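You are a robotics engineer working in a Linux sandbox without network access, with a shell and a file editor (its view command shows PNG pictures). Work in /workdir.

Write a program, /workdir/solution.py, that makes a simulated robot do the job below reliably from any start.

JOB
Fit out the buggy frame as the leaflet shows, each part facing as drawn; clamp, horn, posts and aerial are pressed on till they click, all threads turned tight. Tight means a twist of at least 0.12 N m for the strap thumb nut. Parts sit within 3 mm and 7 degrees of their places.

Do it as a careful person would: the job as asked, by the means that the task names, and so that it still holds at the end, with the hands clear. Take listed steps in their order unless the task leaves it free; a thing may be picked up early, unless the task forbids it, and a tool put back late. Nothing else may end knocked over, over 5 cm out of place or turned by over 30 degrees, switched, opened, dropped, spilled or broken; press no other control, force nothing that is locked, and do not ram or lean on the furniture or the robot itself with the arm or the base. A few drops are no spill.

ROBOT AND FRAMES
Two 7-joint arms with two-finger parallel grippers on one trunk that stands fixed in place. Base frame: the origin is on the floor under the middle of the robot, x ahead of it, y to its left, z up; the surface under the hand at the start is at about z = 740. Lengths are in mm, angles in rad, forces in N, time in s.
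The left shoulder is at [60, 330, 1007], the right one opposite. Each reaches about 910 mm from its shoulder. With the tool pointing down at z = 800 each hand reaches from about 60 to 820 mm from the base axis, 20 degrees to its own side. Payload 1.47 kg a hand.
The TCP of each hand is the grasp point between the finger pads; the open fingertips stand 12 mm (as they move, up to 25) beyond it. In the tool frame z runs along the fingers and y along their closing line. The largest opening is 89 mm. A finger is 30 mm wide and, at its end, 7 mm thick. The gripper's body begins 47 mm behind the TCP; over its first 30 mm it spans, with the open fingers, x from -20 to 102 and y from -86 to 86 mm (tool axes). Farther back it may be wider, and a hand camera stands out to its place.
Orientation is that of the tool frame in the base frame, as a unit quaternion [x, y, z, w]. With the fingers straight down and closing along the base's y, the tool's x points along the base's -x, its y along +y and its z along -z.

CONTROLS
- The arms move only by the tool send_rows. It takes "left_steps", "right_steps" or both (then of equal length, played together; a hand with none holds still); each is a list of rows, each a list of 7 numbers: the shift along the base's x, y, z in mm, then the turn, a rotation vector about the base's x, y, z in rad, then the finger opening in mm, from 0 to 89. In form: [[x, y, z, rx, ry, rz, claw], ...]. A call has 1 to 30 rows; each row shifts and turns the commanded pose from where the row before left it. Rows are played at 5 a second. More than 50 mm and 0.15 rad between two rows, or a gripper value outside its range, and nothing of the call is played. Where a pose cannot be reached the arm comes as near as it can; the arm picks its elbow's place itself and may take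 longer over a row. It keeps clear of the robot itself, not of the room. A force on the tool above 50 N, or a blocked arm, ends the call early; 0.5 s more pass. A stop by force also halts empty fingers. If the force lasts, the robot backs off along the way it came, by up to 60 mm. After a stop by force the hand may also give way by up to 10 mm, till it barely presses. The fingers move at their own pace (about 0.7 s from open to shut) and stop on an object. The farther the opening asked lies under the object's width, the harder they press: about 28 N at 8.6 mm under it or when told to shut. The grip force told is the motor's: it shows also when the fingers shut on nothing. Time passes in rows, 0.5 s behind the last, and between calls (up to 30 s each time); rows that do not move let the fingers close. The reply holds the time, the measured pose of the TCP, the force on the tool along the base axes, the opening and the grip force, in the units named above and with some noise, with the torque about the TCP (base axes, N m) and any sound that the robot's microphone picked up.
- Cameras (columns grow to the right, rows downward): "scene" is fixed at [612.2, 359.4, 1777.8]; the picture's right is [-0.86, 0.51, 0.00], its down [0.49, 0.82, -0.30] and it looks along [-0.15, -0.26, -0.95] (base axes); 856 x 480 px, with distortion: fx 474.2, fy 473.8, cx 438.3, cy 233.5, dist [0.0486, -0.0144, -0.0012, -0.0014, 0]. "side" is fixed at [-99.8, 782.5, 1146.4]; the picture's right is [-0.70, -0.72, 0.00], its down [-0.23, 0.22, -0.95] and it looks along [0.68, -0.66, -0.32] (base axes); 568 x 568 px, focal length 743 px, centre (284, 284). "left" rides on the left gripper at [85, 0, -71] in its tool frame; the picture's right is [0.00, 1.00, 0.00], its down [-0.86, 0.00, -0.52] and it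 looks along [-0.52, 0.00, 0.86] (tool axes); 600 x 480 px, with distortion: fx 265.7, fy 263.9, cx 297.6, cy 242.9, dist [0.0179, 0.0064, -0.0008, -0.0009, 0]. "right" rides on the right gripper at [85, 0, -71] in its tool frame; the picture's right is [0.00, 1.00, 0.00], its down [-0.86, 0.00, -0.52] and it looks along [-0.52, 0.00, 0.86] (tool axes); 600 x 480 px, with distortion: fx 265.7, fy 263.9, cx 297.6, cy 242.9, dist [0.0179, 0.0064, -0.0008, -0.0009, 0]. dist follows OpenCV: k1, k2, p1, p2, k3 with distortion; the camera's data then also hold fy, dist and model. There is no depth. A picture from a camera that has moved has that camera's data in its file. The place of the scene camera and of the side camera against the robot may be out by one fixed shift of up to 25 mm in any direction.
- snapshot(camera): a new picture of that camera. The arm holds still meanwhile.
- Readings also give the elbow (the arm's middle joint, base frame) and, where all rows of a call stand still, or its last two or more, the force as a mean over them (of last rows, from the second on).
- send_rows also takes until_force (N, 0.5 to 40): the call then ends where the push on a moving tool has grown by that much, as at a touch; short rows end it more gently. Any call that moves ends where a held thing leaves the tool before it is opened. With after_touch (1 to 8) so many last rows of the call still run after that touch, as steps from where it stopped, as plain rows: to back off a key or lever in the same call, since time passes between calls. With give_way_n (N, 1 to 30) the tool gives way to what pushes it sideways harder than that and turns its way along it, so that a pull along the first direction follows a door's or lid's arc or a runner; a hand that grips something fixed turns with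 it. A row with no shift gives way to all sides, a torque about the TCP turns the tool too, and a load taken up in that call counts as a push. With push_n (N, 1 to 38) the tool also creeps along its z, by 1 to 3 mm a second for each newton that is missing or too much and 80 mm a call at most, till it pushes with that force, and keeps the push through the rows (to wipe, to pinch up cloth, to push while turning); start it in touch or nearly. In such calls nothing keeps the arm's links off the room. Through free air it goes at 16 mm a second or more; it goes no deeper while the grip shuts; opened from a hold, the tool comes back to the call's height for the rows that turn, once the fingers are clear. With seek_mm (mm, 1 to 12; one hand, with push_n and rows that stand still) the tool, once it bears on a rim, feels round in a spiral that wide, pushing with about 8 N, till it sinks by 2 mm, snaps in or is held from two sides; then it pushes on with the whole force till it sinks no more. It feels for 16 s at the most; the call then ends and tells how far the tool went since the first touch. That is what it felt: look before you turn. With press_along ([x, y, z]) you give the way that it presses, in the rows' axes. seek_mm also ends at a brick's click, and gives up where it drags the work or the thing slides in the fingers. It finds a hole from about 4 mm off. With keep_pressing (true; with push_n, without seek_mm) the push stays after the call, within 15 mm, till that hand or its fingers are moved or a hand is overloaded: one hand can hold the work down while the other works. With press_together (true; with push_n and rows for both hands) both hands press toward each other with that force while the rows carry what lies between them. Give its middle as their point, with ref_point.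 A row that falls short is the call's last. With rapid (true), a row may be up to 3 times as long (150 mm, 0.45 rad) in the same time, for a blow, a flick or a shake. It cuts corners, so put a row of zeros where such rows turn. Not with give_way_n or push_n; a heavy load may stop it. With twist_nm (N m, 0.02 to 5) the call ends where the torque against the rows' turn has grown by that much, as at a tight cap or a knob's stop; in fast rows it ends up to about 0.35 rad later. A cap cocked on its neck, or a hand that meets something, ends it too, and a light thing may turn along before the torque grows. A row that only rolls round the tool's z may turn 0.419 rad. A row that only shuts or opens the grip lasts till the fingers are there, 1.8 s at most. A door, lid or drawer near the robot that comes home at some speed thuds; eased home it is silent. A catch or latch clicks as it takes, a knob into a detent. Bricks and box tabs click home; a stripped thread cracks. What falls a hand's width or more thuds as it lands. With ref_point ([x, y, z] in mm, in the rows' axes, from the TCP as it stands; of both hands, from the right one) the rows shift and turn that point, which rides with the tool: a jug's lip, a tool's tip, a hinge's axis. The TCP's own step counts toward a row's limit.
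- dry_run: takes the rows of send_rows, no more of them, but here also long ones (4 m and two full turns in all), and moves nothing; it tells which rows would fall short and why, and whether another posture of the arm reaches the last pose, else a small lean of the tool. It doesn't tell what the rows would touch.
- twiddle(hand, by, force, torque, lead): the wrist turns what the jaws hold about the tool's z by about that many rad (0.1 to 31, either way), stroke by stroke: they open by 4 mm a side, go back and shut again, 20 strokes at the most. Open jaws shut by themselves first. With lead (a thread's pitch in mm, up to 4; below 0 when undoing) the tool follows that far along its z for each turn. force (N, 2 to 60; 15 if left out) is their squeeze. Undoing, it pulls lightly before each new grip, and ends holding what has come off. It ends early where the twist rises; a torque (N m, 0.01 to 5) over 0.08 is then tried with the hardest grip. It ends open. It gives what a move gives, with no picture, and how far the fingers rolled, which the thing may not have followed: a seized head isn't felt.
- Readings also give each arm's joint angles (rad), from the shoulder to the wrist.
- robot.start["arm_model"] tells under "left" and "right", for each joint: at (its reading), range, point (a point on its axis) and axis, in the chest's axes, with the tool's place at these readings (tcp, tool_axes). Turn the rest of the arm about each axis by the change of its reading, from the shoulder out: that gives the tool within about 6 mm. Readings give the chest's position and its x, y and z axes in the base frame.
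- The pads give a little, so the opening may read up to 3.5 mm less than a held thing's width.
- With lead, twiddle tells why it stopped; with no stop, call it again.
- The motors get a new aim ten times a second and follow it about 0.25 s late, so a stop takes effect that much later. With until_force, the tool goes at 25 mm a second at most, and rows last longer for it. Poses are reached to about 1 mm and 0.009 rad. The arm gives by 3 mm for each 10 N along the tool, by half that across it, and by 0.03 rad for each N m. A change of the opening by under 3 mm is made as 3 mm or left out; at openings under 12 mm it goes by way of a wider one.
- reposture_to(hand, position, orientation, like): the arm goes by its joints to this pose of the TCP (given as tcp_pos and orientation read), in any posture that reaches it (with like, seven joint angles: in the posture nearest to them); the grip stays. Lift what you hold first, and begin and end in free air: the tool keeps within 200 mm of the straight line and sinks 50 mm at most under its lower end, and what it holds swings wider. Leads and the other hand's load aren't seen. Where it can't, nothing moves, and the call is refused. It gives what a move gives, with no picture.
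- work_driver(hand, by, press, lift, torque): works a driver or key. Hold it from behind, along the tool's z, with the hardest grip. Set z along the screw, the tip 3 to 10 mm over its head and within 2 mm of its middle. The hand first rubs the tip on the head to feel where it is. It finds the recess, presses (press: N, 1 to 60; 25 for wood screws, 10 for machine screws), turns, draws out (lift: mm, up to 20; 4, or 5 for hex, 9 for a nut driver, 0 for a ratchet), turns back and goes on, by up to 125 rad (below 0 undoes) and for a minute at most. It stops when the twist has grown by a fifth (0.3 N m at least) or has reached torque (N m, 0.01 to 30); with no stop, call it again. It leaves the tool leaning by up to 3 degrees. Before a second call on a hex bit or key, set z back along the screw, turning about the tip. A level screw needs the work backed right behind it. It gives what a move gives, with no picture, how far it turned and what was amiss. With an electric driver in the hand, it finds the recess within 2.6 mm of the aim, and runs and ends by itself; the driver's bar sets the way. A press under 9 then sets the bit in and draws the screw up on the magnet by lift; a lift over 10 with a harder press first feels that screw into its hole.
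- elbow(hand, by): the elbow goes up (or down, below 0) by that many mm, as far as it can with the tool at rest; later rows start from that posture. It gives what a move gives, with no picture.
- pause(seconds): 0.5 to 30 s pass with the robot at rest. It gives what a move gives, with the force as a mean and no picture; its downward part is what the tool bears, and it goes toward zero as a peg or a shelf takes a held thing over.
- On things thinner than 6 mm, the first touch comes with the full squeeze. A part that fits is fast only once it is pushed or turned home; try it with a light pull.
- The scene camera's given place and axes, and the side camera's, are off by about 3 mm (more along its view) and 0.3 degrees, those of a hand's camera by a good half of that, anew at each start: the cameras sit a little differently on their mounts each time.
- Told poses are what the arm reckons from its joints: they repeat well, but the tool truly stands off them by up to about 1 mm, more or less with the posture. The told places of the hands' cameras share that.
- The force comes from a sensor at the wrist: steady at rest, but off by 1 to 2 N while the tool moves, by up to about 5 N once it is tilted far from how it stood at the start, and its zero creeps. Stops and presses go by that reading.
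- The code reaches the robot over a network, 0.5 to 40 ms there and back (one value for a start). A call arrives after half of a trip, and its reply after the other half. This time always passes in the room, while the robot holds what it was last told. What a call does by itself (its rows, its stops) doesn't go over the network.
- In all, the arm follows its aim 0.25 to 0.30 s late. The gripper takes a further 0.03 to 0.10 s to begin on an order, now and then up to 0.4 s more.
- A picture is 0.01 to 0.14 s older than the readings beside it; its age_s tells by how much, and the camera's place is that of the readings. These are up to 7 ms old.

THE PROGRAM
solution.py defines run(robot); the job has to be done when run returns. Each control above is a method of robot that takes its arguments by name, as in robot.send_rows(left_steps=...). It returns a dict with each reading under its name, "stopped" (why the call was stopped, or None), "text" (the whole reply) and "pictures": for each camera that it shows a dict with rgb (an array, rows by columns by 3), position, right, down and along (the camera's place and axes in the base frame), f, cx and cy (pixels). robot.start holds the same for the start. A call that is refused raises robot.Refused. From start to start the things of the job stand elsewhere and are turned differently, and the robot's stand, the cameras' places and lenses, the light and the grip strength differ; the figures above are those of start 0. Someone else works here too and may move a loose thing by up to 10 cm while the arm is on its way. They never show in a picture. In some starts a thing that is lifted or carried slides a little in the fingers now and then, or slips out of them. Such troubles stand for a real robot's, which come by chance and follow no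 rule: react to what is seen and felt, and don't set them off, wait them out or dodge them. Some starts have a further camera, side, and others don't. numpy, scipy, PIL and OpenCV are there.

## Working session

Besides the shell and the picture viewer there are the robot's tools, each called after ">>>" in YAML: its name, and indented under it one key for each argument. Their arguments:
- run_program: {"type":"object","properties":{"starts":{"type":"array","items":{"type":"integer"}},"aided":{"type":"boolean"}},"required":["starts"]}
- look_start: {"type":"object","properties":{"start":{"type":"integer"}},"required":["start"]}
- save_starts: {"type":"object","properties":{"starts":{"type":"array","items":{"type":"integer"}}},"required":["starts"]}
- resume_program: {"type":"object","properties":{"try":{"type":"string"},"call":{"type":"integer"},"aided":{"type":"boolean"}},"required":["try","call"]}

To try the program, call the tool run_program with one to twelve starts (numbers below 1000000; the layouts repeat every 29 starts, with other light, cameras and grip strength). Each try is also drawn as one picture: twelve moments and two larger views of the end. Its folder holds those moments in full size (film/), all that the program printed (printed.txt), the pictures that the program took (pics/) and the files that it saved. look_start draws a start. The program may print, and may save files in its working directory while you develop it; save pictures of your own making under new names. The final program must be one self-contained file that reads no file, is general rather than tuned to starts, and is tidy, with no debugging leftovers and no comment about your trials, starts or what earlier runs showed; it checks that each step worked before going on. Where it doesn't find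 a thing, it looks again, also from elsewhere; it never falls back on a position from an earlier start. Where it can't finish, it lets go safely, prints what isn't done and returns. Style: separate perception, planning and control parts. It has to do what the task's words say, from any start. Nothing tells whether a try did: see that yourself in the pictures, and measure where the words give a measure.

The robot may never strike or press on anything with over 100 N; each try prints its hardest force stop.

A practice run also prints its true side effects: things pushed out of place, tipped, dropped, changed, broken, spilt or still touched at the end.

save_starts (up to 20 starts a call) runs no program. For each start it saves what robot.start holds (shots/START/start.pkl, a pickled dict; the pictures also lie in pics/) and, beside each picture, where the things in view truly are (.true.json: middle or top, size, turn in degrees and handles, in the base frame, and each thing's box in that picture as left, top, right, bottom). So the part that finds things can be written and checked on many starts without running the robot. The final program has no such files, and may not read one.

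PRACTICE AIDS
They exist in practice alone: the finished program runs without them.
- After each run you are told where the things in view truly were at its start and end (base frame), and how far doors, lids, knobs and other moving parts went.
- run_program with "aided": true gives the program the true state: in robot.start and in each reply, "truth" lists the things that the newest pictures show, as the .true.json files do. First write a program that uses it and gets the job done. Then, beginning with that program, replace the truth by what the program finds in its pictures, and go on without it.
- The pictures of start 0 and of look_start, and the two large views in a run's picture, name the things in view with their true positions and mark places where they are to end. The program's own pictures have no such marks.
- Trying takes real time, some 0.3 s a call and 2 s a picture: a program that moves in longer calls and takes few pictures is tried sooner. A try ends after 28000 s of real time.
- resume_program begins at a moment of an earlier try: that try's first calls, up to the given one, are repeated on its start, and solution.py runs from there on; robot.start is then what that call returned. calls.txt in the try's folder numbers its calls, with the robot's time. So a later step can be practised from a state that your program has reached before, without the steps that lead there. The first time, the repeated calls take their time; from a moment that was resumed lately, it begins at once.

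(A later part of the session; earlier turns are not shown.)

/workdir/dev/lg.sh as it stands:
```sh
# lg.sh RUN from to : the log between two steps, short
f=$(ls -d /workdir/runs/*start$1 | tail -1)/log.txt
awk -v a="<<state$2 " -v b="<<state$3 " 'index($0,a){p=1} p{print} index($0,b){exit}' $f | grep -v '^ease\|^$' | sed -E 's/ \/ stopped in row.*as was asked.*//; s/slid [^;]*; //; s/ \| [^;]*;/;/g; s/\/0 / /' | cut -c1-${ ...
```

>>> run_program:
  starts: [116,117,118,119,120,121,122,123,124,125]
  aided: true

```text
start 116: the program ran to its end; ended at 372 s after 210 calls; force stops 0; side effects: bg horn is still touched; picture: runs/029_start116/film.png
truly, at the start (base frame, mm): buggy motor middle [557.0, 420.0, 758.0], turned 94.0 degrees; speed controller middle [462.0, 416.0, 751.0], turned 44.0 degrees; receiver middle [356.0, 371.0, 749.0], turned -46.0 degrees; steering servo middle [397.0, -137.0, 762.0], turned -110.0 degrees; drive pack middle [393.0, 224.0, 751.0], turned 168.0 degrees; pack strap middle [453.0, 13.0, 749.0], turned -92.0 degrees; front buffer middle [470.0, 301.0, 749.0], turned -86.0 degrees; buffer brace middle [355.0, 111.0, 748.0], turned 163.0 degrees; short red damper stay middle [636.0, -145.0, 767.0], turned -87.0 degrees; tall blue damper stay middle [639.0, -201.0, 774.0], turned -87.0 degrees; motor clamp middle [740.0, 376.0, 748.0], turned 102.0 degrees; strap thumb nut middle [361.0, 15.0, 746.0], turned 72.0 degrees; body post middle [524.0, -149.0, 778.0], turned -87.0 degrees; strap thumb nut middle [771.0, -178.0, 746.0], turned -18.0 degrees; body post middle [527.0, -209.0, 778.0], turned -87.0 degrees; servo horn middle [397.0, -30.0, 746.0], turned 104.0 degrees
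truly, at the end (base frame, mm): buggy motor middle [618.0, 177.0, 762.0], turned -90.0 degrees; speed controller middle [616.0, 117.0, 755.0], turned -90.0 degrees; receiver middle [616.0, 75.0, 753.0], turned 90.0 degrees; steering servo middle [616.0, 32.0, 766.0], turned -90.0 degrees; drive pack middle [542.0, 105.0, 755.0], turned 90.0 degrees; pack strap middle [453.0, 13.0, 749.0], turned -92.0 degrees; front buffer middle [470.0, 301.0, 749.0], turned -86.0 degrees; buffer brace middle [355.0, 111.0, 748.0], turned 163.0 degrees; short red damper stay middle [636.0, -145.0, 767.0], turned -87.0 degrees; tall blue damper stay middle [639.0, -201.0, 774.0], turned -87.0 degrees; motor clamp middle [740.0, 376.0, 748.0], turned 102.0 degrees; strap thumb nut middle [361.0, 15.0, 746.0], turned 72.0 degrees; body post middle [524.0, -149.0, 778.0], turned -87.0 degrees; strap thumb nut middle [771.0, -178.0, 746.0], turned -18.0 degrees; body post middle [527.0, -209.0, 778.0], turned -87.0 degrees; servo horn middle [312.0, 481.0, 986.0], turned -61.0 degrees
servo: the servo slid in the fingers
motor: the motor is not home
horn: the horn slid in the fingers
horn: the horn does not go into its seat
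horn: there is no way to take the horn to its seat
horn: there is no way to take the horn to its seat
horn: there is no way to take the horn to its seat
horn: there is no way to take the horn to its seat
horn: there is no way to take the horn to its seat
horn: there is no way to take the horn to its seat
horn: there is no way to take the horn to its seat
horn: there is no way to take the horn to its seat
horn: there is no way to take the horn to its seat
Giving up: the horn could not be fitted.
Not done: horn, clamp, buffer, strap, brace, nut, nut, tall stay, short stay, post, post, aerial.

start 117: the program ran to its end; ended at 393 s after 219 calls; force stops 0; side effects: none; picture: runs/029_start117/film.png
truly, at the start (base frame, mm): buggy motor middle [833.0, 365.0, 758.0], turned 89.0 degrees; speed controller middle [370.0, 271.0, 751.0], turned -37.0 degrees; receiver middle [437.0, 260.0, 749.0], turned 170.0 degrees; steering servo middle [360.0, -138.0, 762.0], turned -55.0 degrees; drive pack middle [389.0, 171.0, 751.0], turned -28.0 degrees; pack strap middle [444.0, -62.0, 749.0], turned -84.0 degrees; front buffer middle [544.0, 280.0, 749.0], turned -97.0 degrees; buffer brace middle [364.0, -25.0, 748.0], turned 67.0 degrees; short red damper stay middle [640.0, -199.0, 767.0], turned -92.0 degrees; tall blue damper stay middle [639.0, -255.0, 774.0], turned -92.0 degrees; motor clamp middle [459.0, 364.0, 748.0], turned -150.0 degrees; strap thumb nut middle [358.0, -245.0, 746.0], turned 149.0 degrees; body post middle [528.0, -194.0, 778.0], turned -92.0 degrees; strap thumb nut middle [777.0, -207.0, 746.0], turned 180.0 degrees; body post middle [527.0, -254.0, 778.0], turned -92.0 degrees; servo horn middle [376.0, 55.0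, 746.0], turned 135.0 degrees
truly, at the end (base frame, mm): buggy motor middle [833.0, 365.0, 758.0], turned 89.0 degrees; speed controller middle [370.0, 271.0, 751.0], turned -37.0 degrees; receiver middle [455.0, 79.0, 749.0], turned 0.0 degrees; steering servo middle [616.0, -18.0, 766.0], turned -90.0 degrees; drive pack middle [389.0, 171.0, 751.0], turned -28.0 degrees; pack strap middle [444.0, -62.0, 749.0], turned -84.0 degrees; front buffer middle [544.0, 280.0, 749.0], turned -97.0 degrees; buffer brace middle [364.0, -25.0, 748.0], turned 67.0 degrees; short red damper stay middle [640.0, -199.0, 767.0], turned -92.0 degrees; tall blue damper stay middle [639.0, -255.0, 774.0], turned -92.0 degrees; motor clamp middle [459.0, 364.0, 748.0], turned -150.0 degrees; strap thumb nut middle [358.0, -245.0, 746.0], turned 149.0 degrees; body post middle [528.0, -194.0, 778.0], turned -92.0 degrees; strap thumb nut middle [777.0, -207.0, 746.0], turned 180.0 degrees; body post middle [527.0, -254.0, 778.0], turned -92.0 degrees; servo horn middle [376.0, 55.0, 746.0], turned 135.0 degrees
receiver: the fingers missed the receiver
receiver: there is no way to take the receiver to its seat
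receiver: there is no way to take the receiver to its seat
receiver: there is no way to take the receiver to its seat
receiver: there is no way to take the receiver to its seat
receiver: there is no way to take the receiver to its seat
receiver: there is no way to take the receiver to its seat
receiver: there is no way to take the receiver to its seat
receiver: there is no way to take the receiver to its seat
receiver: there is no way to take the receiver to its seat
receiver: the receiver slid in the fingers
Giving up: the receiver could not be fitted.
Not done: receiver, controller, motor, pack, horn, clamp, buffer, strap, brace, nut, nut, tall stay, short sta

start 118: the program ran to its end; ended at 516 s after 302 calls; force stops 0; side effects: bg horn is still touched; picture: runs/029_start118/film.png
truly, at the start (base frame, mm): buggy motor middle [835.0, 135.0, 758.0], turned 49.0 degrees; speed controller middle [471.0, 152.0, 751.0], turned 175.0 degrees; receiver middle [561.0, 224.0, 749.0], turned 117.0 degrees; steering servo middle [345.0, -397.0, 762.0], turned 101.0 degrees; drive pack middle [428.0, 45.0, 751.0], turned -84.0 degrees; pack strap middle [431.0, -195.0, 749.0], turned 82.0 degrees; front buffer middle [330.0, -34.0, 749.0], turned 173.0 degrees; buffer brace middle [367.0, -205.0, 748.0], turned -14.0 degrees; short red damper stay middle [665.0, -382.0, 767.0], turned -94.0 degrees; tall blue damper stay middle [661.0, -438.0, 774.0], turned -94.0 degrees; motor clamp middle [353.0, 85.0, 748.0], turned -156.0 degrees; strap thumb nut middle [314.0, -137.0, 746.0], turned -30.0 degrees; body post middle [554.0, -372.0, 778.0], turned -94.0 degrees; strap thumb nut middle [441.0, -337.0, 746.0], turned -30.0 degrees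; body post middle [549.0, -432.0, 778.0], turned -94.0 degrees; servo horn middle [476.0, -319.0, 746.0], turned 178.0 degrees
truly, at the end (base frame, mm): buggy motor middle [622.0, -20.0, 762.0], turned -89.0 degrees; speed controller middle [621.0, -81.0, 755.0], turned 90.0 degrees; receiver middle [620.0, -123.0, 753.0], turned 90.0 degrees; steering servo middle [621.0, -166.0, 766.0], turned -90.0 degrees; drive pack middle [547.0, -93.0, 755.0], turned -90.0 degrees; pack strap middle [431.0, -195.0, 749.0], turned 82.0 degrees; front buffer middle [330.0, -34.0, 749.0], turned 173.0 degrees; buffer brace middle [367.0, -205.0, 748.0], turned -14.0 degrees; short red damper stay middle [665.0, -382.0, 767.0], turned -94.0 degrees; tall blue damper stay middle [661.0, -438.0, 774.0], turned -94.0 degrees; motor clamp middle [353.0, 85.0, 748.0], turned -156.0 degrees; strap thumb nut middle [314.0, -137.0, 746.0], turned -30.0 degrees; body post middle [554.0, -372.0, 778.0], turned -94.0 degrees; strap thumb nut middle [441.0, -337.0, 746.0], turned -30.0 degrees; body post middle [549.0, -432.0, 778.0], turned -94.0 degrees; servo horn middle [324.0, -489.0, 988.0], turned -112.0 degrees
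motor: the motor is not home
pack: the fingers missed the pack
horn: the horn is not home
horn: the horn slid in the fingers
horn: the horn is not home
horn: the horn slid in the fingers
horn: the horn does not go into its seat
horn: there is no way to take the horn to its seat
horn: there is no way to take the horn to its seat
horn: there is no way to take the horn to its seat
horn: there is no way to take the horn to its seat
horn: there is no way to take the horn to its seat
Giving up: the horn could not be fitted.
Not done: horn, clamp, buffer, strap, brace, nut, nut, tall stay, short stay, post, post, aerial.

start 119: the program ran to its end; ended at 508 s after 311 calls; force stops 0; side effects: none; picture: runs/029_start119/film.png
truly, at the start (base frame, mm): buggy motor middle [452.0, 378.0, 758.0], turned 171.0 degrees; speed controller middle [514.0, 315.0, 751.0], turned 4.0 degrees; receiver middle [293.0, 73.0, 749.0], turned -170.0 degrees; steering servo middle [290.0, -114.0, 762.0], turned -6.0 degrees; drive pack middle [335.0, 238.0, 751.0], turned -168.0 degrees; pack strap middle [362.0, -3.0, 749.0], turned -95.0 degrees; front buffer middle [732.0, 380.0, 749.0], turned 60.0 degrees; buffer brace middle [298.0, -18.0, 748.0], turned -20.0 degrees; short red damper stay middle [592.0, -152.0, 767.0], turned -86.0 degrees; tall blue damper stay middle [596.0, -208.0, 774.0], turned -86.0 degrees; motor clamp middle [314.0, 385.0, 748.0], turned 51.0 degrees; strap thumb nut middle [771.0, -198.0, 746.0], turned -63.0 degrees; body post middle [481.0, -158.0, 778.0], turned -86.0 degrees; strap thumb nut middle [399.0, -178.0, 748.0], turned 150.0 degrees; body post middle [485.0, -217.0, 778.0], turned -86.0 degrees; servo horn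 middle [683.0, -209.0, 746.0], turned -69.0 degrees
truly, at the end (base frame, mm): buggy motor middle [566.0, 178.0, 762.0], turned -90.0 degrees; speed controller middle [566.0, 117.0, 755.0], turned 90.0 degrees; receiver middle [566.0, 76.0, 753.0], turned 90.0 degrees; steering servo middle [567.0, 32.0, 766.0], turned -90.0 degrees; drive pack middle [492.0, 106.0, 755.0], turned 90.0 degrees; pack strap middle [492.0, 106.0, 776.0], turned -90.0 degrees; front buffer middle [530.0, -83.0, 753.0], turned -90.0 degrees; buffer brace middle [530.0, -80.0, 770.0], turned 90.0 degrees; short red damper stay middle [592.0, -152.0, 767.0], turned -86.0 degrees; tall blue damper stay middle [596.0, -208.0, 774.0], turned -86.0 degrees; motor clamp middle [568.0, 172.0, 767.0], turned -90.0 degrees; strap thumb nut middle [771.0, -198.0, 746.0], turned -63.0 degrees; body post middle [481.0, -158.0, 778.0], turned -86.0 degrees; strap thumb nut middle [399.0, -178.0, 748.0], turned 150.0 degrees; body post middle [485.0, -217.0, 778.0], turned -86.0 degrees; servo horn middle [558.0, 22.0, 791.0], turned -89.0 degrees
strap: the strap slid in the fingers
nut: the left hand fell short
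nut: the left hand fell short
nut: the left hand fell short
nut: the left hand fell short
nut: the left hand fell short
nut: the left hand fell short
nut: the left hand fell short
nut: the left hand fell short
nut: the left hand fell short
nut: the left hand fell short
nut: the left hand fell short
nut: the left hand fell short
Giving up: the nut could not be fitted.
withdrawing: the left hand fell short
withdrawing: the left hand fell short
withdrawing: the left hand fell short
Not done: nut, nut, tall stay, short stay, post, post, aerial.

start 120: the program ran to its end; ended at 1116 s after 515 calls; force stops 0; side effects: none; picture: runs/029_start120/film.png
truly, at the start (base frame, mm): buggy motor middle [484.0, 304.0, 763.0], turned 162.0 degrees; speed controller middle [350.0, 114.0, 751.0], turned 75.0 degrees; receiver middle [372.0, -35.0, 749.0], turned 77.0 degrees; steering servo middle [343.0, -89.0, 762.0], turned 110.0 degrees; drive pack middle [440.0, 90.0, 751.0], turned -86.0 degrees; pack strap middle [438.0, -97.0, 749.0], turned -90.0 degrees; front buffer middle [475.0, 205.0, 749.0], turned -95.0 degrees; buffer brace middle [359.0, -215.0, 748.0], turned -28.0 degrees; short red damper stay middle [630.0, -242.0, 767.0], turned -89.0 degrees; tall blue damper stay middle [631.0, -298.0, 774.0], turned -89.0 degrees; motor clamp middle [358.0, 213.0, 748.0], turned -12.0 degrees; strap thumb nut middle [783.0, -350.0, 746.0], turned -179.0 degrees; body post middle [518.0, -241.0, 778.0], turned -89.0 degrees; strap thumb nut middle [380.0, -312.0, 746.0], turned 126.0 degrees; body post middle [519.0, -301.0, 778.0], turned -89.0 degrees; servo horn middle [753.0, -248.0, 746.0], turned 83.0 degrees
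truly, at the end (base frame, mm): buggy motor middle [616.0, 74.0, 762.0], turned -96.0 degrees; speed controller middle [609.0, 14.0, 755.0], turned -95.0 degrees; receiver middle [605.0, -28.0, 753.0], turned -95.0 degrees; steering servo middle [601.0, -71.0, 766.0], turned -95.0 degrees; drive pack middle [534.0, 8.0, 755.0], turned 85.0 degrees; pack strap middle [533.0, 8.0, 776.0], turned 84.0 degrees; front buffer middle [555.0, -183.0, 753.0], turned -95.0 degrees; buffer brace middle [555.0, -180.0, 770.0], turned 85.0 degrees; short red damper stay middle [560.0, -123.0, 789.0], turned 85.0 degrees; tall blue damper stay middle [584.0, 134.0, 796.0], turned 85.0 degrees; motor clamp middle [615.0, 67.0, 767.0], turned -95.0 degrees; strap thumb nut middle [541.0, 86.0, 779.0], turned -158.0 degrees; body post middle [583.0, -183.0, 797.0], turned 160.0 degrees; strap thumb nut middle [527.0, -69.0, 779.0], turned 154.0 degrees; body post middle [527.0, -178.0, 797.0], turned -63.0 degrees; servo horn middle [591.0, -81.0, 791.0], turned -92.0 degrees
motor: the motor is not where it was
motor: the motor slid in the fingers
horn: the horn slid in the fingers
clamp: the clamp slid in the fingers
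All parts are fitted.

start 121: the program ran to its end; ended at 1062 s after 550 calls; force stops 0; side effects: none; picture: runs/029_start121/film.png
truly, at the start (base frame, mm): buggy motor middle [485.0, 250.0, 758.0], turned -53.0 degrees; speed controller middle [746.0, 294.0, 751.0], turned 60.0 degrees; receiver middle [424.0, 166.0, 749.0], turned -30.0 degrees; steering servo middle [359.0, -273.0, 762.0], turned -166.0 degrees; drive pack middle [344.0, 150.0, 751.0], turned -76.0 degrees; pack strap middle [444.0, -103.0, 749.0], turned -93.0 degrees; front buffer middle [491.0, 330.0, 749.0], turned 85.0 degrees; buffer brace middle [359.0, -111.0, 748.0], turned 144.0 degrees; short red damper stay middle [650.0, -253.0, 767.0], turned -90.0 degrees; tall blue damper stay middle [650.0, -309.0, 774.0], turned -90.0 degrees; motor clamp middle [443.0, 82.0, 748.0], turned 23.0 degrees; strap thumb nut middle [340.0, 34.0, 746.0], turned -115.0 degrees; body post middle [538.0, -251.0, 778.0], turned -90.0 degrees; strap thumb nut middle [428.0, -251.0, 746.0], turned -65.0 degrees; body post middle [538.0, -311.0, 778.0], turned -90.0 degrees; servo horn middle [567.0, -219.0, 746.0], turned -1.0 degrees
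truly, at the end (base frame, mm): buggy motor middle [618.0, 75.0, 762.0], turned -90.0 degrees; speed controller middle [616.0, 14.0, 755.0], turned -90.0 degrees; receiver middle [616.0, -28.0, 753.0], turned 90.0 degrees; steering servo middle [617.0, -71.0, 766.0], turned -90.0 degrees; drive pack middle [542.0, 2.0, 755.0], turned -90.0 degrees; pack strap middle [543.0, 2.0, 776.0], turned -90.0 degrees; front buffer middle [581.0, -187.0, 753.0], turned -89.0 degrees; buffer brace middle [581.0, -184.0, 770.0], turned 90.0 degrees; short red damper stay middle [650.0, -253.0, 767.0], turned -90.0 degrees; tall blue damper stay middle [650.0, -309.0, 774.0], turned -90.0 degrees; motor clamp middle [618.0, 68.0, 767.0], turned 90.0 degrees; strap thumb nut middle [418.0, 83.0, 750.0], turned 90.0 degrees; body post middle [538.0, -251.0, 778.0], turned -90.0 degrees; strap thumb nut middle [543.0, -77.0, 779.0], turned 110.0 degrees; body post middle [538.0, -311.0, 778.0], turned -90.0 degrees; servo horn middle [608.0, -81.0, 791.0], turned -89.0 degrees
motor: the motor is not home
nut: the nut is not home
nut: the nut is not home
Giving up: the nut could not be fitted.
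Not done: nut, tall stay, short stay, post, post, aerial.

start 122: the program ran to its end; ended at 1389 s after 646 calls; force stops 0; side effects: none; picture: runs/029_start122/film.png
truly, at the start (base frame, mm): buggy motor middle [766.0, 420.0, 760.0], turned -108.0 degrees; speed controller middle [453.0, 297.0, 751.0], turned 101.0 degrees; receiver middle [483.0, -31.0, 749.0], turned -170.0 degrees; steering servo middle [414.0, 46.0, 762.0], turned -90.0 degrees; drive pack middle [482.0, 82.0, 751.0], turned -94.0 degrees; pack strap middle [390.0, -269.0, 749.0], turned 97.0 degrees; front buffer middle [601.0, 364.0, 749.0], turned 111.0 degrees; buffer brace middle [471.0, -113.0, 748.0], turned -135.0 degrees; short red damper stay middle [807.0, -220.0, 767.0], turned -89.0 degrees; tall blue damper stay middle [809.0, -276.0, 774.0], turned -89.0 degrees; motor clamp middle [631.0, 270.0, 748.0], turned 51.0 degrees; strap thumb nut middle [579.0, -198.0, 746.0], turned -25.0 degrees; body post middle [695.0, -221.0, 778.0], turned -89.0 degrees; strap thumb nut middle [402.0, -107.0, 746.0], turned 90.0 degrees; body post middle [697.0, -281.0, 778.0], turned -89.0 degrees; servo horn middle [518.0, -174.0, 746.0], turned 68.0 degrees
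truly, at the end (base frame, mm): buggy motor middle [667.0, 138.0, 762.0], turned -88.0 degrees; speed controller middle [667.0, 77.0, 755.0], turned 92.0 degrees; receiver middle [669.0, 35.0, 753.0], turned -88.0 degrees; steering servo middle [671.0, -7.0, 766.0], turned -88.0 degrees; drive pack middle [594.0, 63.0, 755.0], turned 92.0 degrees; pack strap middle [594.0, 62.0, 776.0], turned 92.0 degrees; front buffer middle [639.0, -124.0, 753.0], turned -87.0 degrees; buffer brace middle [639.0, -121.0, 770.0], turned -88.0 degrees; short red damper stay middle [636.0, -64.0, 789.0], turned -88.0 degrees; tall blue damper stay middle [627.0, 196.0, 796.0], turned 92.0 degrees; motor clamp middle [667.0, 131.0, 767.0], turned -88.0 degrees; strap thumb nut middle [596.0, -15.0, 779.0], turned 63.0 degrees; body post middle [666.0, -121.0, 797.0], turned -177.0 degrees; strap thumb nut middle [591.0, 141.0, 779.0], turned 43.0 degrees; body post middle [610.0, -123.0, 797.0], turned -147.0 degrees; servo horn middle [662.0, -17.0, 791.0], turned -93.0 degrees
horn: the horn slid in the fingers
horn: the horn slid in the fingers
horn: the horn slid in the fingers
horn: the horn is not home
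horn: the horn is not home
tall stay: the tall stay is not home
All parts are fitted.

start 123: the program ran to its end; ended at 817 s after 452 calls; force stops 0; side effects: none; picture: runs/029_start123/film.png
truly, at the start (base frame, mm): buggy motor middle [475.0, 410.0, 758.0], turned 92.0 degrees; speed controller middle [559.0, 428.0, 751.0], turned -11.0 degrees; receiver middle [500.0, 321.0, 749.0], turned -175.0 degrees; steering servo middle [522.0, -220.0, 762.0], turned 103.0 degrees; drive pack middle [512.0, 190.0, 751.0], turned -90.0 degrees; pack strap middle [535.0, -9.0, 749.0], turned -86.0 degrees; front buffer middle [622.0, 315.0, 749.0], turned -91.0 degrees; buffer brace middle [451.0, -2.0, 748.0], turned 22.0 degrees; short red damper stay middle [750.0, -153.0, 767.0], turned -90.0 degrees; tall blue damper stay middle [750.0, -209.0, 774.0], turned -90.0 degrees; motor clamp middle [439.0, 239.0, 748.0], turned 52.0 degrees; strap thumb nut middle [443.0, -98.0, 746.0], turned 112.0 degrees; body post middle [638.0, -151.0, 778.0], turned -90.0 degrees; strap thumb nut middle [487.0, -134.0, 746.0], turned 78.0 degrees; body post middle [638.0, -211.0, 778.0], turned -90.0 degrees; servo horn middle [875.0, -267.0, 746.0], turned -30.0 degrees
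truly, at the end (base frame, mm): buggy motor middle [716.0, 165.0, 762.0], turned -95.0 degrees; speed controller middle [710.0, 105.0, 755.0], turned -95.0 degrees; receiver middle [705.0, 63.0, 753.0], turned 86.0 degrees; steering servo middle [710.0, 20.0, 762.0], turned -94.0 degrees; drive pack middle [635.0, 99.0, 755.0], turned 85.0 degrees; pack strap middle [535.0, -9.0, 749.0], turned -86.0 degrees; front buffer middle [622.0, 315.0, 749.0], turned -91.0 degrees; buffer brace middle [451.0, -2.0, 748.0], turned 22.0 degrees; short red damper stay middle [750.0, -153.0, 767.0], turned -90.0 degrees; tall blue damper stay middle [750.0, -209.0, 774.0], turned -90.0 degrees; motor clamp middle [439.0, 239.0, 748.0], turned 52.0 degrees; strap thumb nut middle [443.0, -98.0, 746.0], turned 112.0 degrees; body post middle [638.0, -151.0, 778.0], turned -90.0 degrees; strap thumb nut middle [487.0, -134.0, 746.0], turned 78.0 degrees; body post middle [638.0, -211.0, 778.0], turned -90.0 degrees; servo horn middle [728.0, 8.0, 781.0], turned -93.0 degrees
servo: the servo slid in the fingers
motor: the motor is not home
pack: the fingers missed the pack
horn: the right hand fell short
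horn: the left hand fell short
horn: the left hand fell short
horn: the left hand fell short
horn: the left hand fell short
horn: the horn is not where it was
horn: there is no way to take the horn to its seat
horn: there is no way to take the horn to its seat
horn: there is no way to take the horn to its seat
horn: the horn is not where it was
Giving up: the horn could not be fitted.
Not done: horn, clamp, buffer, strap, brace, nut, nut, tall stay, short stay, post, post, aerial.

start 124: the program ran to its end; ended at 1085 s after 516 calls; force stops 0; side effects: none; picture: runs/029_start124/film.png
truly, at the start (base frame, mm): buggy motor middle [473.0, 221.0, 758.0], turned 107.0 degrees; speed controller middle [486.0, 131.0, 751.0], turned -100.0 degrees; receiver middle [822.0, 99.0, 749.0], turned -178.0 degrees; steering servo middle [464.0, -425.0, 762.0], turned 164.0 degrees; drive pack middle [433.0, -20.0, 751.0], turned -21.0 degrees; pack strap middle [384.0, -376.0, 749.0], turned -92.0 degrees; front buffer middle [586.0, 141.0, 749.0], turned -84.0 degrees; buffer brace middle [422.0, -250.0, 748.0], turned 92.0 degrees; short red damper stay middle [709.0, -335.0, 767.0], turned -89.0 degrees; tall blue damper stay middle [710.0, -391.0, 774.0], turned -89.0 degrees; motor clamp middle [608.0, 222.0, 748.0], turned 162.0 degrees; strap thumb nut middle [472.0, -328.0, 746.0], turned -171.0 degrees; body post middle [597.0, -335.0, 778.0], turned -89.0 degrees; strap thumb nut middle [396.0, -186.0, 746.0], turned 0.0 degrees; body post middle [598.0, -395.0, 778.0], turned -89.0 degrees; servo horn middle [412.0, -91.0, 746.0], turned 94.0 degrees
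truly, at the end (base frame, mm): buggy motor middle [667.0, -22.0, 762.0], turned -88.0 degrees; speed controller middle [667.0, -83.0, 755.0], turned 92.0 degrees; receiver middle [670.0, -124.0, 753.0], turned -88.0 degrees; steering servo middle [671.0, -168.0, 766.0], turned -88.0 degrees; drive pack middle [594.0, -98.0, 755.0], turned 92.0 degrees; pack strap middle [594.0, -97.0, 776.0], turned -88.0 degrees; front buffer middle [640.0, -284.0, 753.0], turned -88.0 degrees; buffer brace middle [640.0, -281.0, 770.0], turned 92.0 degrees; short red damper stay middle [637.0, -224.0, 789.0], turned -88.0 degrees; tall blue damper stay middle [627.0, 36.0, 796.0], turned 92.0 degrees; motor clamp middle [668.0, -29.0, 767.0], turned 92.0 degrees; strap thumb nut middle [597.0, -175.0, 779.0], turned 106.0 degrees; body post middle [667.0, -281.0, 797.0], turned -70.0 degrees; strap thumb nut middle [591.0, -20.0, 779.0], turned -7.0 degrees; body post middle [611.0, -283.0, 797.0], turned -44.0 degrees; servo horn middle [662.0, -178.0, 791.0], turned -87.0 degrees
receiver: there is no way to take the receiver to its seat
motor: the motor is not home
clamp: the clamp is not home
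All parts are fitted.

start 125: the program ran to its end; ended at 916 s after 463 calls; force stops 0; side effects: none; picture: runs/029_start125/film.png
truly, at the start (base frame, mm): buggy motor middle [757.0, 237.0, 758.0], turned -9.0 degrees; speed controller middle [493.0, 347.0, 751.0], turned -124.0 degrees; receiver middle [349.0, 83.0, 749.0], turned -17.0 degrees; steering servo middle [373.0, -279.0, 762.0], turned 154.0 degrees; drive pack middle [423.0, 96.0, 751.0], turned -95.0 degrees; pack strap middle [451.0, -110.0, 749.0], turned -95.0 degrees; front buffer middle [568.0, 279.0, 749.0], turned 178.0 degrees; buffer brace middle [378.0, -37.0, 748.0], turned 45.0 degrees; short red damper stay middle [642.0, -241.0, 767.0], turned -91.0 degrees; tall blue damper stay middle [641.0, -297.0, 774.0], turned -91.0 degrees; motor clamp middle [425.0, 263.0, 748.0], turned 116.0 degrees; strap thumb nut middle [436.0, -425.0, 746.0], turned -160.0 degrees; body post middle [530.0, -237.0, 778.0], turned -91.0 degrees; strap thumb nut middle [569.0, -350.0, 746.0], turned -135.0 degrees; body post middle [528.0, -297.0, 778.0], turned -91.0 degrees; servo horn middle [501.0, -369.0, 746.0], turned -54.0 degrees
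truly, at the end (base frame, mm): buggy motor middle [618.0, 79.0, 762.0], turned -90.0 degrees; speed controller middle [615.0, 18.0, 755.0], turned -90.0 degrees; receiver middle [616.0, -24.0, 753.0], turned 90.0 degrees; steering servo middle [616.0, -67.0, 766.0], turned -90.0 degrees; drive pack middle [542.0, 6.0, 755.0], turned -90.0 degrees; pack strap middle [542.0, 6.0, 776.0], turned -91.0 degrees; front buffer middle [579.0, -182.0, 753.0], turned -90.0 degrees; buffer brace middle [579.0, -179.0, 770.0], turned 90.0 degrees; short red damper stay middle [642.0, -241.0, 767.0], turned -91.0 degrees; tall blue damper stay middle [641.0, -297.0, 774.0], turned -91.0 degrees; motor clamp middle [618.0, 72.0, 767.0], turned 90.0 degrees; strap thumb nut middle [559.0, 108.0, 754.0], turned 172.0 degrees; body post middle [530.0, -237.0, 778.0], turned -91.0 degrees; strap thumb nut middle [541.0, -72.0, 779.0], turned 122.0 degrees; body post middle [528.0, -297.0, 778.0], turned -91.0 degrees; servo horn middle [607.0, -76.0, 791.0], turned -91.0 degrees
motor: the motor is not home
nut: the nut is not home
nut: there is no way to take the nut to its seat
nut: there is no way to take the nut to its seat
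nut: there is no way to take the nut to its seat
nut: there is no way to take the nut to its seat
nut: there is no way to take the nut to its seat
nut: there is no way to take the nut to its seat
nut: there is no way to take the nut to its seat
nut: the nut is not where it was
nut: there is no way to take the nut to its seat
nut: the nut is not where it was
nut: the nut is not where it was
Giving up: the nut could not be fitted.
Not done: nut, tall stay, short stay, post, post, aerial.
```

```bash
cd /workdir; W=230 bash dev/lg.sh 116 4 5 | head -60; echo ------; W=230 bash dev/lg.sh 116 S 0;  W=230 bash dev/lg.sh 116 2 3; cat dev/show.py
```

```text
<<state4 call 146 clock 241.6 real 309 cpu 41>>
#46 lying 0.75 0.3 -0.5 -0.1; TRUE [0.3 0.6 0.6] tilt 90/90 yaw 104.0/-174
== horn: left w31.6 last False square True cost 11.7 t=245.9 [0, 67] grip 31.9 False
#47 firm 0.64/98 -0.7 0.1 0.0; TRUE [2.  0.6 0.3] tilt 90/90 yaw 104.0/-175
#48 firm 0.58/100 -0.3 0.1 0.0; TRUE [0.8 0.2 1.9] tilt 24/22 yaw 61.0/60
put True [ 0.1 -0.2 -1.1]
#49 #50 rests 0.76 [-0.16  0.39  0.91] TRUE [0.1 0.7 0.1] tilt 23/25 yaw 59.0/58
#51 lying 0.76 -1.4 0.4 -0.0; TRUE [1.5 0.4 0.1] tilt 23/25 yaw 59.0/57
== horn: left w13.6 last True square True cost 5.0 t=282.7 [25, 0] grip 14.1 False
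#52 firm 0.45/83 0.2 -0.1 0.0; TRUE [-1.9  1.4 -2. ] tilt 23/22 yaw 59.0/57
!! horn: the horn slid in the fingers (call 172)
#53 frame 0.63/593 0.2 -0.6 -0.1; firm 0.60/83 0.0 -0.0 0.0; TRUE [ 1.1  1.2 -3.3] tilt 2 yaw -90.0/-90
#54 frame 0.59/543 -0.2 0.5 -0.0; firm 0.55/84 0.4 0.1 -0.0; TRUE [ 1.9  0.8 -3.6] tilt 2/1 yaw -90.0/-90
down [ 1. -0.  9.] [0.4, 0.7, 0.0]
sought [ 0.5 -0.2  8.2]
#55 frame 0.64/588 0.1 -0.2 -0.1; firm 0.59/82 0.2 -0.0 -0.0; TRUE [ 2.7  0.4 -3.4] tilt 7/5 yaw -90.0/-90
#56 frame 0.60/510 -0.2 -0.6 0.0; firm 0.49/94 0.4 0.2 0.0; TRUE [ 2.6  1.  -3.6] tilt 2/3 yaw -90.0/-90
#57 frame 0.57/516 0.2 0.1 0.0; firm 0.37/86 0.8 0.2 0.0; TRUE [ 2.9  1.1 -3.9] tilt 1 yaw -90.0/-90
down [-0.  -0.   9.9] [0.1, 0.0, 0.8]
sought [-2.1 -0.7 10. ]
!! horn: the horn does not go into its seat (call 198)
!! horn: there is no way to take the horn to its seat (call 199)
!! horn: there is no way to take the horn to its seat (call 200)
!! horn: there is no way to take the horn to its seat (call 201)
!! horn: there is no way to take the horn to its seat (call 202)
!! horn: there is no way to take the horn to its seat (call 203)
!! horn: there is no way to take the horn to its seat (call 204)
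!! horn: there is no way to take the horn to its seat (call 205)
!! horn: there is no way to take the horn to its seat (call 206)
!! horn: there is no way to take the horn to its seat (call 207)
!! Giving up: the horn could not be fitted. (call 208)
!! Not done: horn, clamp, buffer, strap, brace, nut, nut, tall stay, short stay, post, post, aerial. (call 210)
------
<<stateS call 32 clock 57.0 real 176 cpu 32>>
#12 lying 0.75 -0.7 -0.3 -0.1; TRUE [0.7 1.2 0.4] tilt 0/0 yaw -110.0/-110
== servo: right w20.0 last True square True cost 0.5 t=89.9 [0, 0] grip 20.1 False
#13 firm 0.81/115 -0.4 -0.0 0.0; TRUE [0.3 1.3 0.4] tilt 0/1 yaw -110.0/-110
#14 frame 0.58/833 -0.3 -0.9 -0.1; firm 0.36/110 -0.5 0.1 0.0; TRUE [0.1 1.8 1.2] tilt 1 yaw -90.0/-90
!! servo: the servo slid in the fingers (call 41)
#15 frame 0.59/853 -0.1 -0.0 -0.2; firm 0.78/90 0.1 -0.0 0.0; TRUE [0.3 1.7 1.3] tilt 1 yaw -90.0/-90
#16 frame 0.58/800 0.1 0.0 0.0; firm 0.65/86 0.1 0.1 -0.0; TRUE [0.9 1.2 0.8] tilt 1 yaw -90.0/-90
down [0.4 0.1 0.8] [-0.2, -0.1, 0.3]
#17 frame 0.63/887 -0.4 0.3 0.2; seated 0.76 0.8 -0.3 0.0; TRUE [-0.   1.5  1.2] tilt 0/0 yaw -90.0/-90
<<state0 call 52 clock 111.0 real 209 cpu 33>>
<<state2 call 89 clock 165.1 real 250 cpu 36>>
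#28 lying 0.56 1.1 1.3 -0.0; TRUE [ 0.3 -0.4 -0. ] tilt 0/90 yaw 94.0/-86
== motor: left w36.0 last True square True cost 1.0 t=168.2 [0, 0] grip 35.7 False
#29 firm 0.34/135 -0.9 0.0 -0.0; TRUE [-0.3  0.   0.2] tilt 0/90 yaw 94.0/-86
#30 frame 0.65/365 0.2 -1.1 -0.2; firm 0.48/129 0.5 -0.0 -0.1; TRUE [ 0.2  0.7 -0.2] tilt 0/90 yaw -90.0/90
#31 frame 0.64/336 0.0 -0.2 0.1; firm 0.52/128 0.1 0.0 -0.1; TRUE [ 0.2  0.4 -0.3] tilt 1/90 yaw -90.0/91
down [0.3 0.4 0.1] [0.5, -0.3, -0.5]
#32 frame 0.72/521 -0.1 0.1 -0.1; seated 0.71 3.6 -0.6 -0.0; TRUE [-0.2  0.9  0. ] tilt 10/90 yaw -90.0/90
#33 seated 0.72 3.4 -0.2 0.0; TRUE [ 0.   0.5 -0. ] tilt 10/90 yaw -90.0/90
!! motor: the motor is not home (call 108)
#34 #35 studied 0.73 0.1 0.5 0.0; TRUE [-0.1  0.  -0.1] tilt 10/90 yaw -90.0/90
#36 lying 0.78 -0.1 0.6 0.0; TRUE [ 0.  -0.6 -0.1] tilt 10/90 yaw -90.0/90
== motor: left w36.0 last True square True cost 1.1 t=200.7 [0, 0] grip 35.3 False
#37 firm 0.92/96 0.1 0.0 -0.2; TRUE [-0.2  0.4 -0.3] tilt 10/90 yaw -89.0/-89
#38 frame 0.79/622 -0.2 0.8 0.4; firm 0.84/99 0.2 0.1 -0.2; TRUE [ 0.   0.  -0.2] tilt 10/90 yaw -90.0/-90
#39 frame 0.72/613 -0.0 -0.0 -0.0; firm 0.95/96 -0.1 -0.1 -0.1; TRUE [ 0.1 -0.1 -0.7] tilt 10/90 yaw -90.0/-90
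down [-0.1 -0.2 -0.1] [0.2, 0.2, 0.2]
#40 frame 0.84/743 0.0 -0.0 -0.1; seated 0.79 0.1 -0.4 -0.0; TRUE [ 0.5  0.  -0.3] tilt 11/90 yaw -90.0/90
<<state3 call 129 clock 218.0 real 291 cpu 39>>
"""show.py RUN n[:name] ...  name: thing name, 'held' or 'raw'; draws the state after the look"""
from lib import *
r=Run(sys.argv[1]); ims=[]; size=int(os.environ.get('SIZE',330))
for a in sys.argv[2:]:
    n,_,name=a.partition(':'); n=int(n); v=r.view(n); sc,held=r.scene(n,os.environ.get('WHEN','after'))
    if name=='raw': im=np.clip(255*(np.clip(v.rgb[...,::-1],0,255)/255)**0.8,0,255).astype(np.uint8)
    else:
        th=held if name in ('','held') else min(sc.named(name.replace('_',' ')),key=lambda t:np.linalg.norm(t.middle-v.tool[:3,3]))
        im=draw(v,*th.body,v.gripper+sc.bodies(th),k=size,pad=20)
    cv2.putText(im,a,(2,12),0,0.45,(255,255,0),1); ims.append(im)
cv2.imwrite('/workdir/out/m1.png',tile(ims,min(len(ims),int(os.environ.get('COLS',4))),size))
```

```bash
cd /workdir; for s in 118 119 120 121 122 123 124 125; do echo "--- $s"; W=150 bash dev/lg.sh $s 2 3 | grep '==\|down\|seated\|sought' | sed -E 's/frame [^;]*; //'; done
```

```text
--- 118
== motor: left w36.0 last True square True cost 7.5 t=153.9 [25, 20] grip 35.6 False
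down [ 0.9 -0.2  7.4] [-0.2, 0.7, -0.1]
sought [ 0.1 -2.   0.5]
#31 seated 0.72 -2.7 -0.6 0.1; TRUE [-0.2  1.6  0.7] tilt 11/90 yaw -91.0/90
#32 seated 0.74 -2.7 -0.0 0.1; TRUE [-0.2  1.1  0.7] tilt 11/90 yaw -91.0/90
== motor: left w36.0 last True square True cost 1.9 t=208.9 [0, 0] grip 35.3 False
down [0.7 0.4 6.2] [-0.1, -0.4, -1.2]
sought [-1.  -0.  -0.4]
#39 seated 0.76 -0.8 -1.1 0.1; TRUE [-0.   0.4  0.6] tilt 11/90 yaw -90.0/90
--- 119
== motor: left w36.0 last True square True cost 1.5 t=172.7 [0, 0] grip 36.1 False
down [0.9 0.1 0.3] [0.6, -0.5, -0.2]
#31 seated 0.79 -1.6 0.4 -0.1; TRUE [-0.2 -1.   0.9] tilt 11/90 yaw -90.0/90
--- 120
== motor: left w36.0 last True square True cost 3.9 t=208.9 [22, 0] grip 35.4 False
down [ 0.2 -0.3  2.9] [0.3, 0.0, -0.2]
#38 seated 0.78 -0.4 -1.1 0.1; TRUE [0.  0.2 0.5] tilt 11/90 yaw -91.0/89
--- 121
== motor: left w36.0 last True square True cost 1.1 t=190.9 [0, 0] grip 36.0 False
down [ 0.7 -0.3  0.6] [0.4, 0.1, -0.1]
#31 seated 0.77 -3.0 -0.5 0.1; TRUE [-0.5 -0.9  0.1] tilt 11/90 yaw -90.0/90
#32 seated 0.75 -2.9 -1.0 0.1; TRUE [-0.6 -0.4  0.1] tilt 11/90 yaw -90.0/90
== motor: left w36.0 last True square True cost 1.2 t=220.3 [0, 0] grip 35.2 False
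down [0.1 0.1 1. ] [0.1, -0.4, 0.0]
#39 seated 0.68 0.1 -0.8 0.1; TRUE [-0.5 -0.6  0.2] tilt 11/90 yaw -90.0/90
--- 122
== motor: left w36.0 last True square True cost 3.8 t=226.4 [15, 0] grip 35.6 False
down [0.8 0.  0.9] [-0.1, 0.1, 0.1]
#45 seated 0.84 -0.2 0.0 0.1; TRUE [-0.8  0.1  0.4] tilt 11/90 yaw -90.0/90
--- 123
== motor: left w36.0 last True square True cost 1.6 t=248.4 [0, 0] grip 36.1 False
down [ 0.7 -0.4  0.8] [-0.4, -0.7, 0.0]
#42 seated 0.67 -2.6 -1.6 0.0; TRUE [ 0.1  1.7 -0. ] tilt 11/90 yaw -92.0/89
#43 seated 0.69 -2.5 -1.1 0.1; TRUE [ 0.1  1.2 -0.1] tilt 11/90 yaw -92.0/89
== motor: left w36.0 last True square True cost 2.7 t=286.1 [0, 0] grip 35.3 False
down [ 0.1 -0.9  0.4] [-0.6, -0.1, 0.2]
#51 seated 0.72 0.4 -1.2 0.0; TRUE [-0.4  1.   0. ] tilt 11/90 yaw -92.0/88
--- 124
== motor: right w36.0 last True square True cost 2.6 t=207.0 [0, 0] grip 35.5 False
down [0.2 0.3 0.2] [0.5, 0.0, -0.1]
#40 seated 0.66 -2.2 -2.4 0.0; TRUE [ 0.3 -0.2 -0.5] tilt 11/90 yaw -90.0/91
#41 seated 0.70 -2.1 -2.3 0.1; TRUE [ 0.2 -0.3 -0.5] tilt 11/90 yaw -90.0/90
== motor: right w36.0 last True square True cost 2.8 t=246.2 [0, 0] grip 35.2 False
down [0.1 0.4 0.3] [0.4, -0.5, 0.6]
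#48 seated 0.81 -0.2 0.4 0.1; TRUE [ 0.3 -1.2 -0.4] tilt 11/90 yaw -90.0/90
--- 125
== motor: left w36.0 last True square True cost 4.1 t=191.8 [10, 10] grip 36.0 False
down [ 0.3 -1.1  1.4] [0.2, -0.1, 0.2]
#33 seated 0.75 -3.2 -0.1 -0.0; TRUE [ 0.5 -0.3  0.7] tilt 11/90 yaw -90.0/90
#34 seated 0.75 -3.1 -0.4 0.1; TRUE [0.4 0.1 0.6] tilt 11/90 yaw -90.0/90
== motor: left w36.0 last True square True cost 1.3 t=226.4 [0, 0] grip 35.3 False
down [ 0.3 -0.4  0.4] [0.2, -0.3, -0.3]
#42 seated 0.81 -0.1 0.2 -0.0; TRUE [ 0.3 -0.6  0.6] tilt 11/90 yaw -90.0/90
```

```bash
cd /workdir; grep -h -B1 'slid in the fingers' runs/029_*/log.txt | grep -v '^--' | cut -c1-50 | head -0; for f in runs/029_*/log.txt; do echo $f; grep -B2 'slid in the fingers' $f | grep '^#' | sed -E 's/frame [^;]*; //' | cut -c1-220; done; SIZE=300 python3 dev/show.py 029_start116 51:horn 52 53 54 55 56 57 14
```

```text
runs/029_start116/log.txt
#14 firm 0.36/110 -0.5 0.1 0.0 | 0.4 -0.7 -0.4; slid 0.65/98 -0.0 -0.1 5.8 | 0.2 -0.4 0.1; TRUE [0.1 1.8 1.2] tilt 1/0 yaw -90.0/-90
#52 firm 0.45/83 0.2 -0.1 0.0 | -0.0 2.2 0.0; slid 0.63/84 2.1 -0.1 -2.9 | 0.2 3.4 0.1; TRUE [-1.9  1.4 -2. ] tilt 23/22 yaw 59.0/57
runs/029_start117/log.txt
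#89 firm 0.38/63 2.5 -0.6 0.0 | 0.1 1.2 -0.5; slid 0.59/59 1.7 -0.0 2.4 | 0.2 -8.1 -0.4; TRUE [-0.4 -5.6 -3.5] tilt 0/82 yaw 173.0/172
runs/029_start118/log.txt
#65 firm 0.48/81 0.1 -0.4 0.0 | -0.0 0.2 -0.0; slid 0.69/75 4.4 -0.1 -4.2 | -0.1 5.2 0.0; TRUE [ 4.5  0.2 -6.1] tilt 2/5 yaw -91.0/-91
#83 firm 0.43/83 0.1 -0.3 -0.0 | 0.1 -0.3 0.1; slid 0.59/80 3.6 -0.2 -3.5 | 0.1 4.6 -0.1; TRUE [ 3.7  0.4 -4.7] tilt 4/4 yaw -91.0/-91
runs/029_start119/log.txt
#63 firm 0.84/152 0.0 0.1 -0.1 | 0.2 0.0 0.0; slid 0.99/117 -0.1 0.1 -0.6 | -0.2 0.3 0.0; TRUE [-0.2 -0.2 -0.3] tilt 1/1 yaw 90.0/-90
runs/029_start120/log.txt
#35 firm 0.43/115 -0.2 -0.1 0.1 | -0.0 0.8 0.2; slid 0.64/117 -1.5 0.0 1.8 | -0.0 -4.9 0.0; TRUE [-0.2 -1.4 -1.3] tilt 14/85 yaw -91.0/-91
#45 firm 0.61/104 -0.6 0.2 0.0 | -0.1 3.1 0.1; slid 0.77/103 -2.0 0.1 3.9 | 0.3 -7.4 -0.2; TRUE [2.3 0.4 2.6] tilt 90/97 yaw 83.0/164
#68 firm 0.25/161 1.9 -0.0 0.0 | 0.0 -5.5 0.2; slid 0.47/170 -0.9 -0.1 5.0 | -0.3 1.6 0.1; TRUE [ 0.4 -2.2  1.5] tilt 1/2 yaw 89.0/-91
runs/029_start121/log.txt
runs/029_start122/log.txt
#52 firm 0.44/91 -0.2 -0.0 0.0 | 0.1 -0.9 -0.2; slid 0.79/84 -4.6 0.4 4.7 | -0.2 -6.4 0.1; TRUE [ 4.7 -1.1  3.3] tilt 90/96 yaw 68.0/150
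#57 firm 0.39/98 0.2 0.0 0.0 | 0.1 -0.4 -0.2; slid 0.72/88 -3.9 0.4 4.5 | -0.2 -6.0 0.2; TRUE [-4.2 -0.9  3.3] tilt 90/96 yaw -80.0/1
#62 firm 0.43/98 0.2 0.0 0.0 | 0.1 -0.9 -0.2; slid 0.73/89 -3.6 0.4 4.3 | -0.2 -6.3 0.2; TRUE [-4.7 -0.7  3.9] tilt 90/96 yaw -80.0/1
runs/029_start123/log.txt
#13 firm 0.50/137 -0.6 -0.3 0.0 | -0.1 0.7 0.1; slid 0.78/125 -1.5 -0.0 1.2 | -0.4 0.5 -0.2; TRUE [ 0.2 -1.4  1.7] tilt 0/1 yaw 102.0/103
runs/029_start124/log.txt
runs/029_start125/log.txt
```

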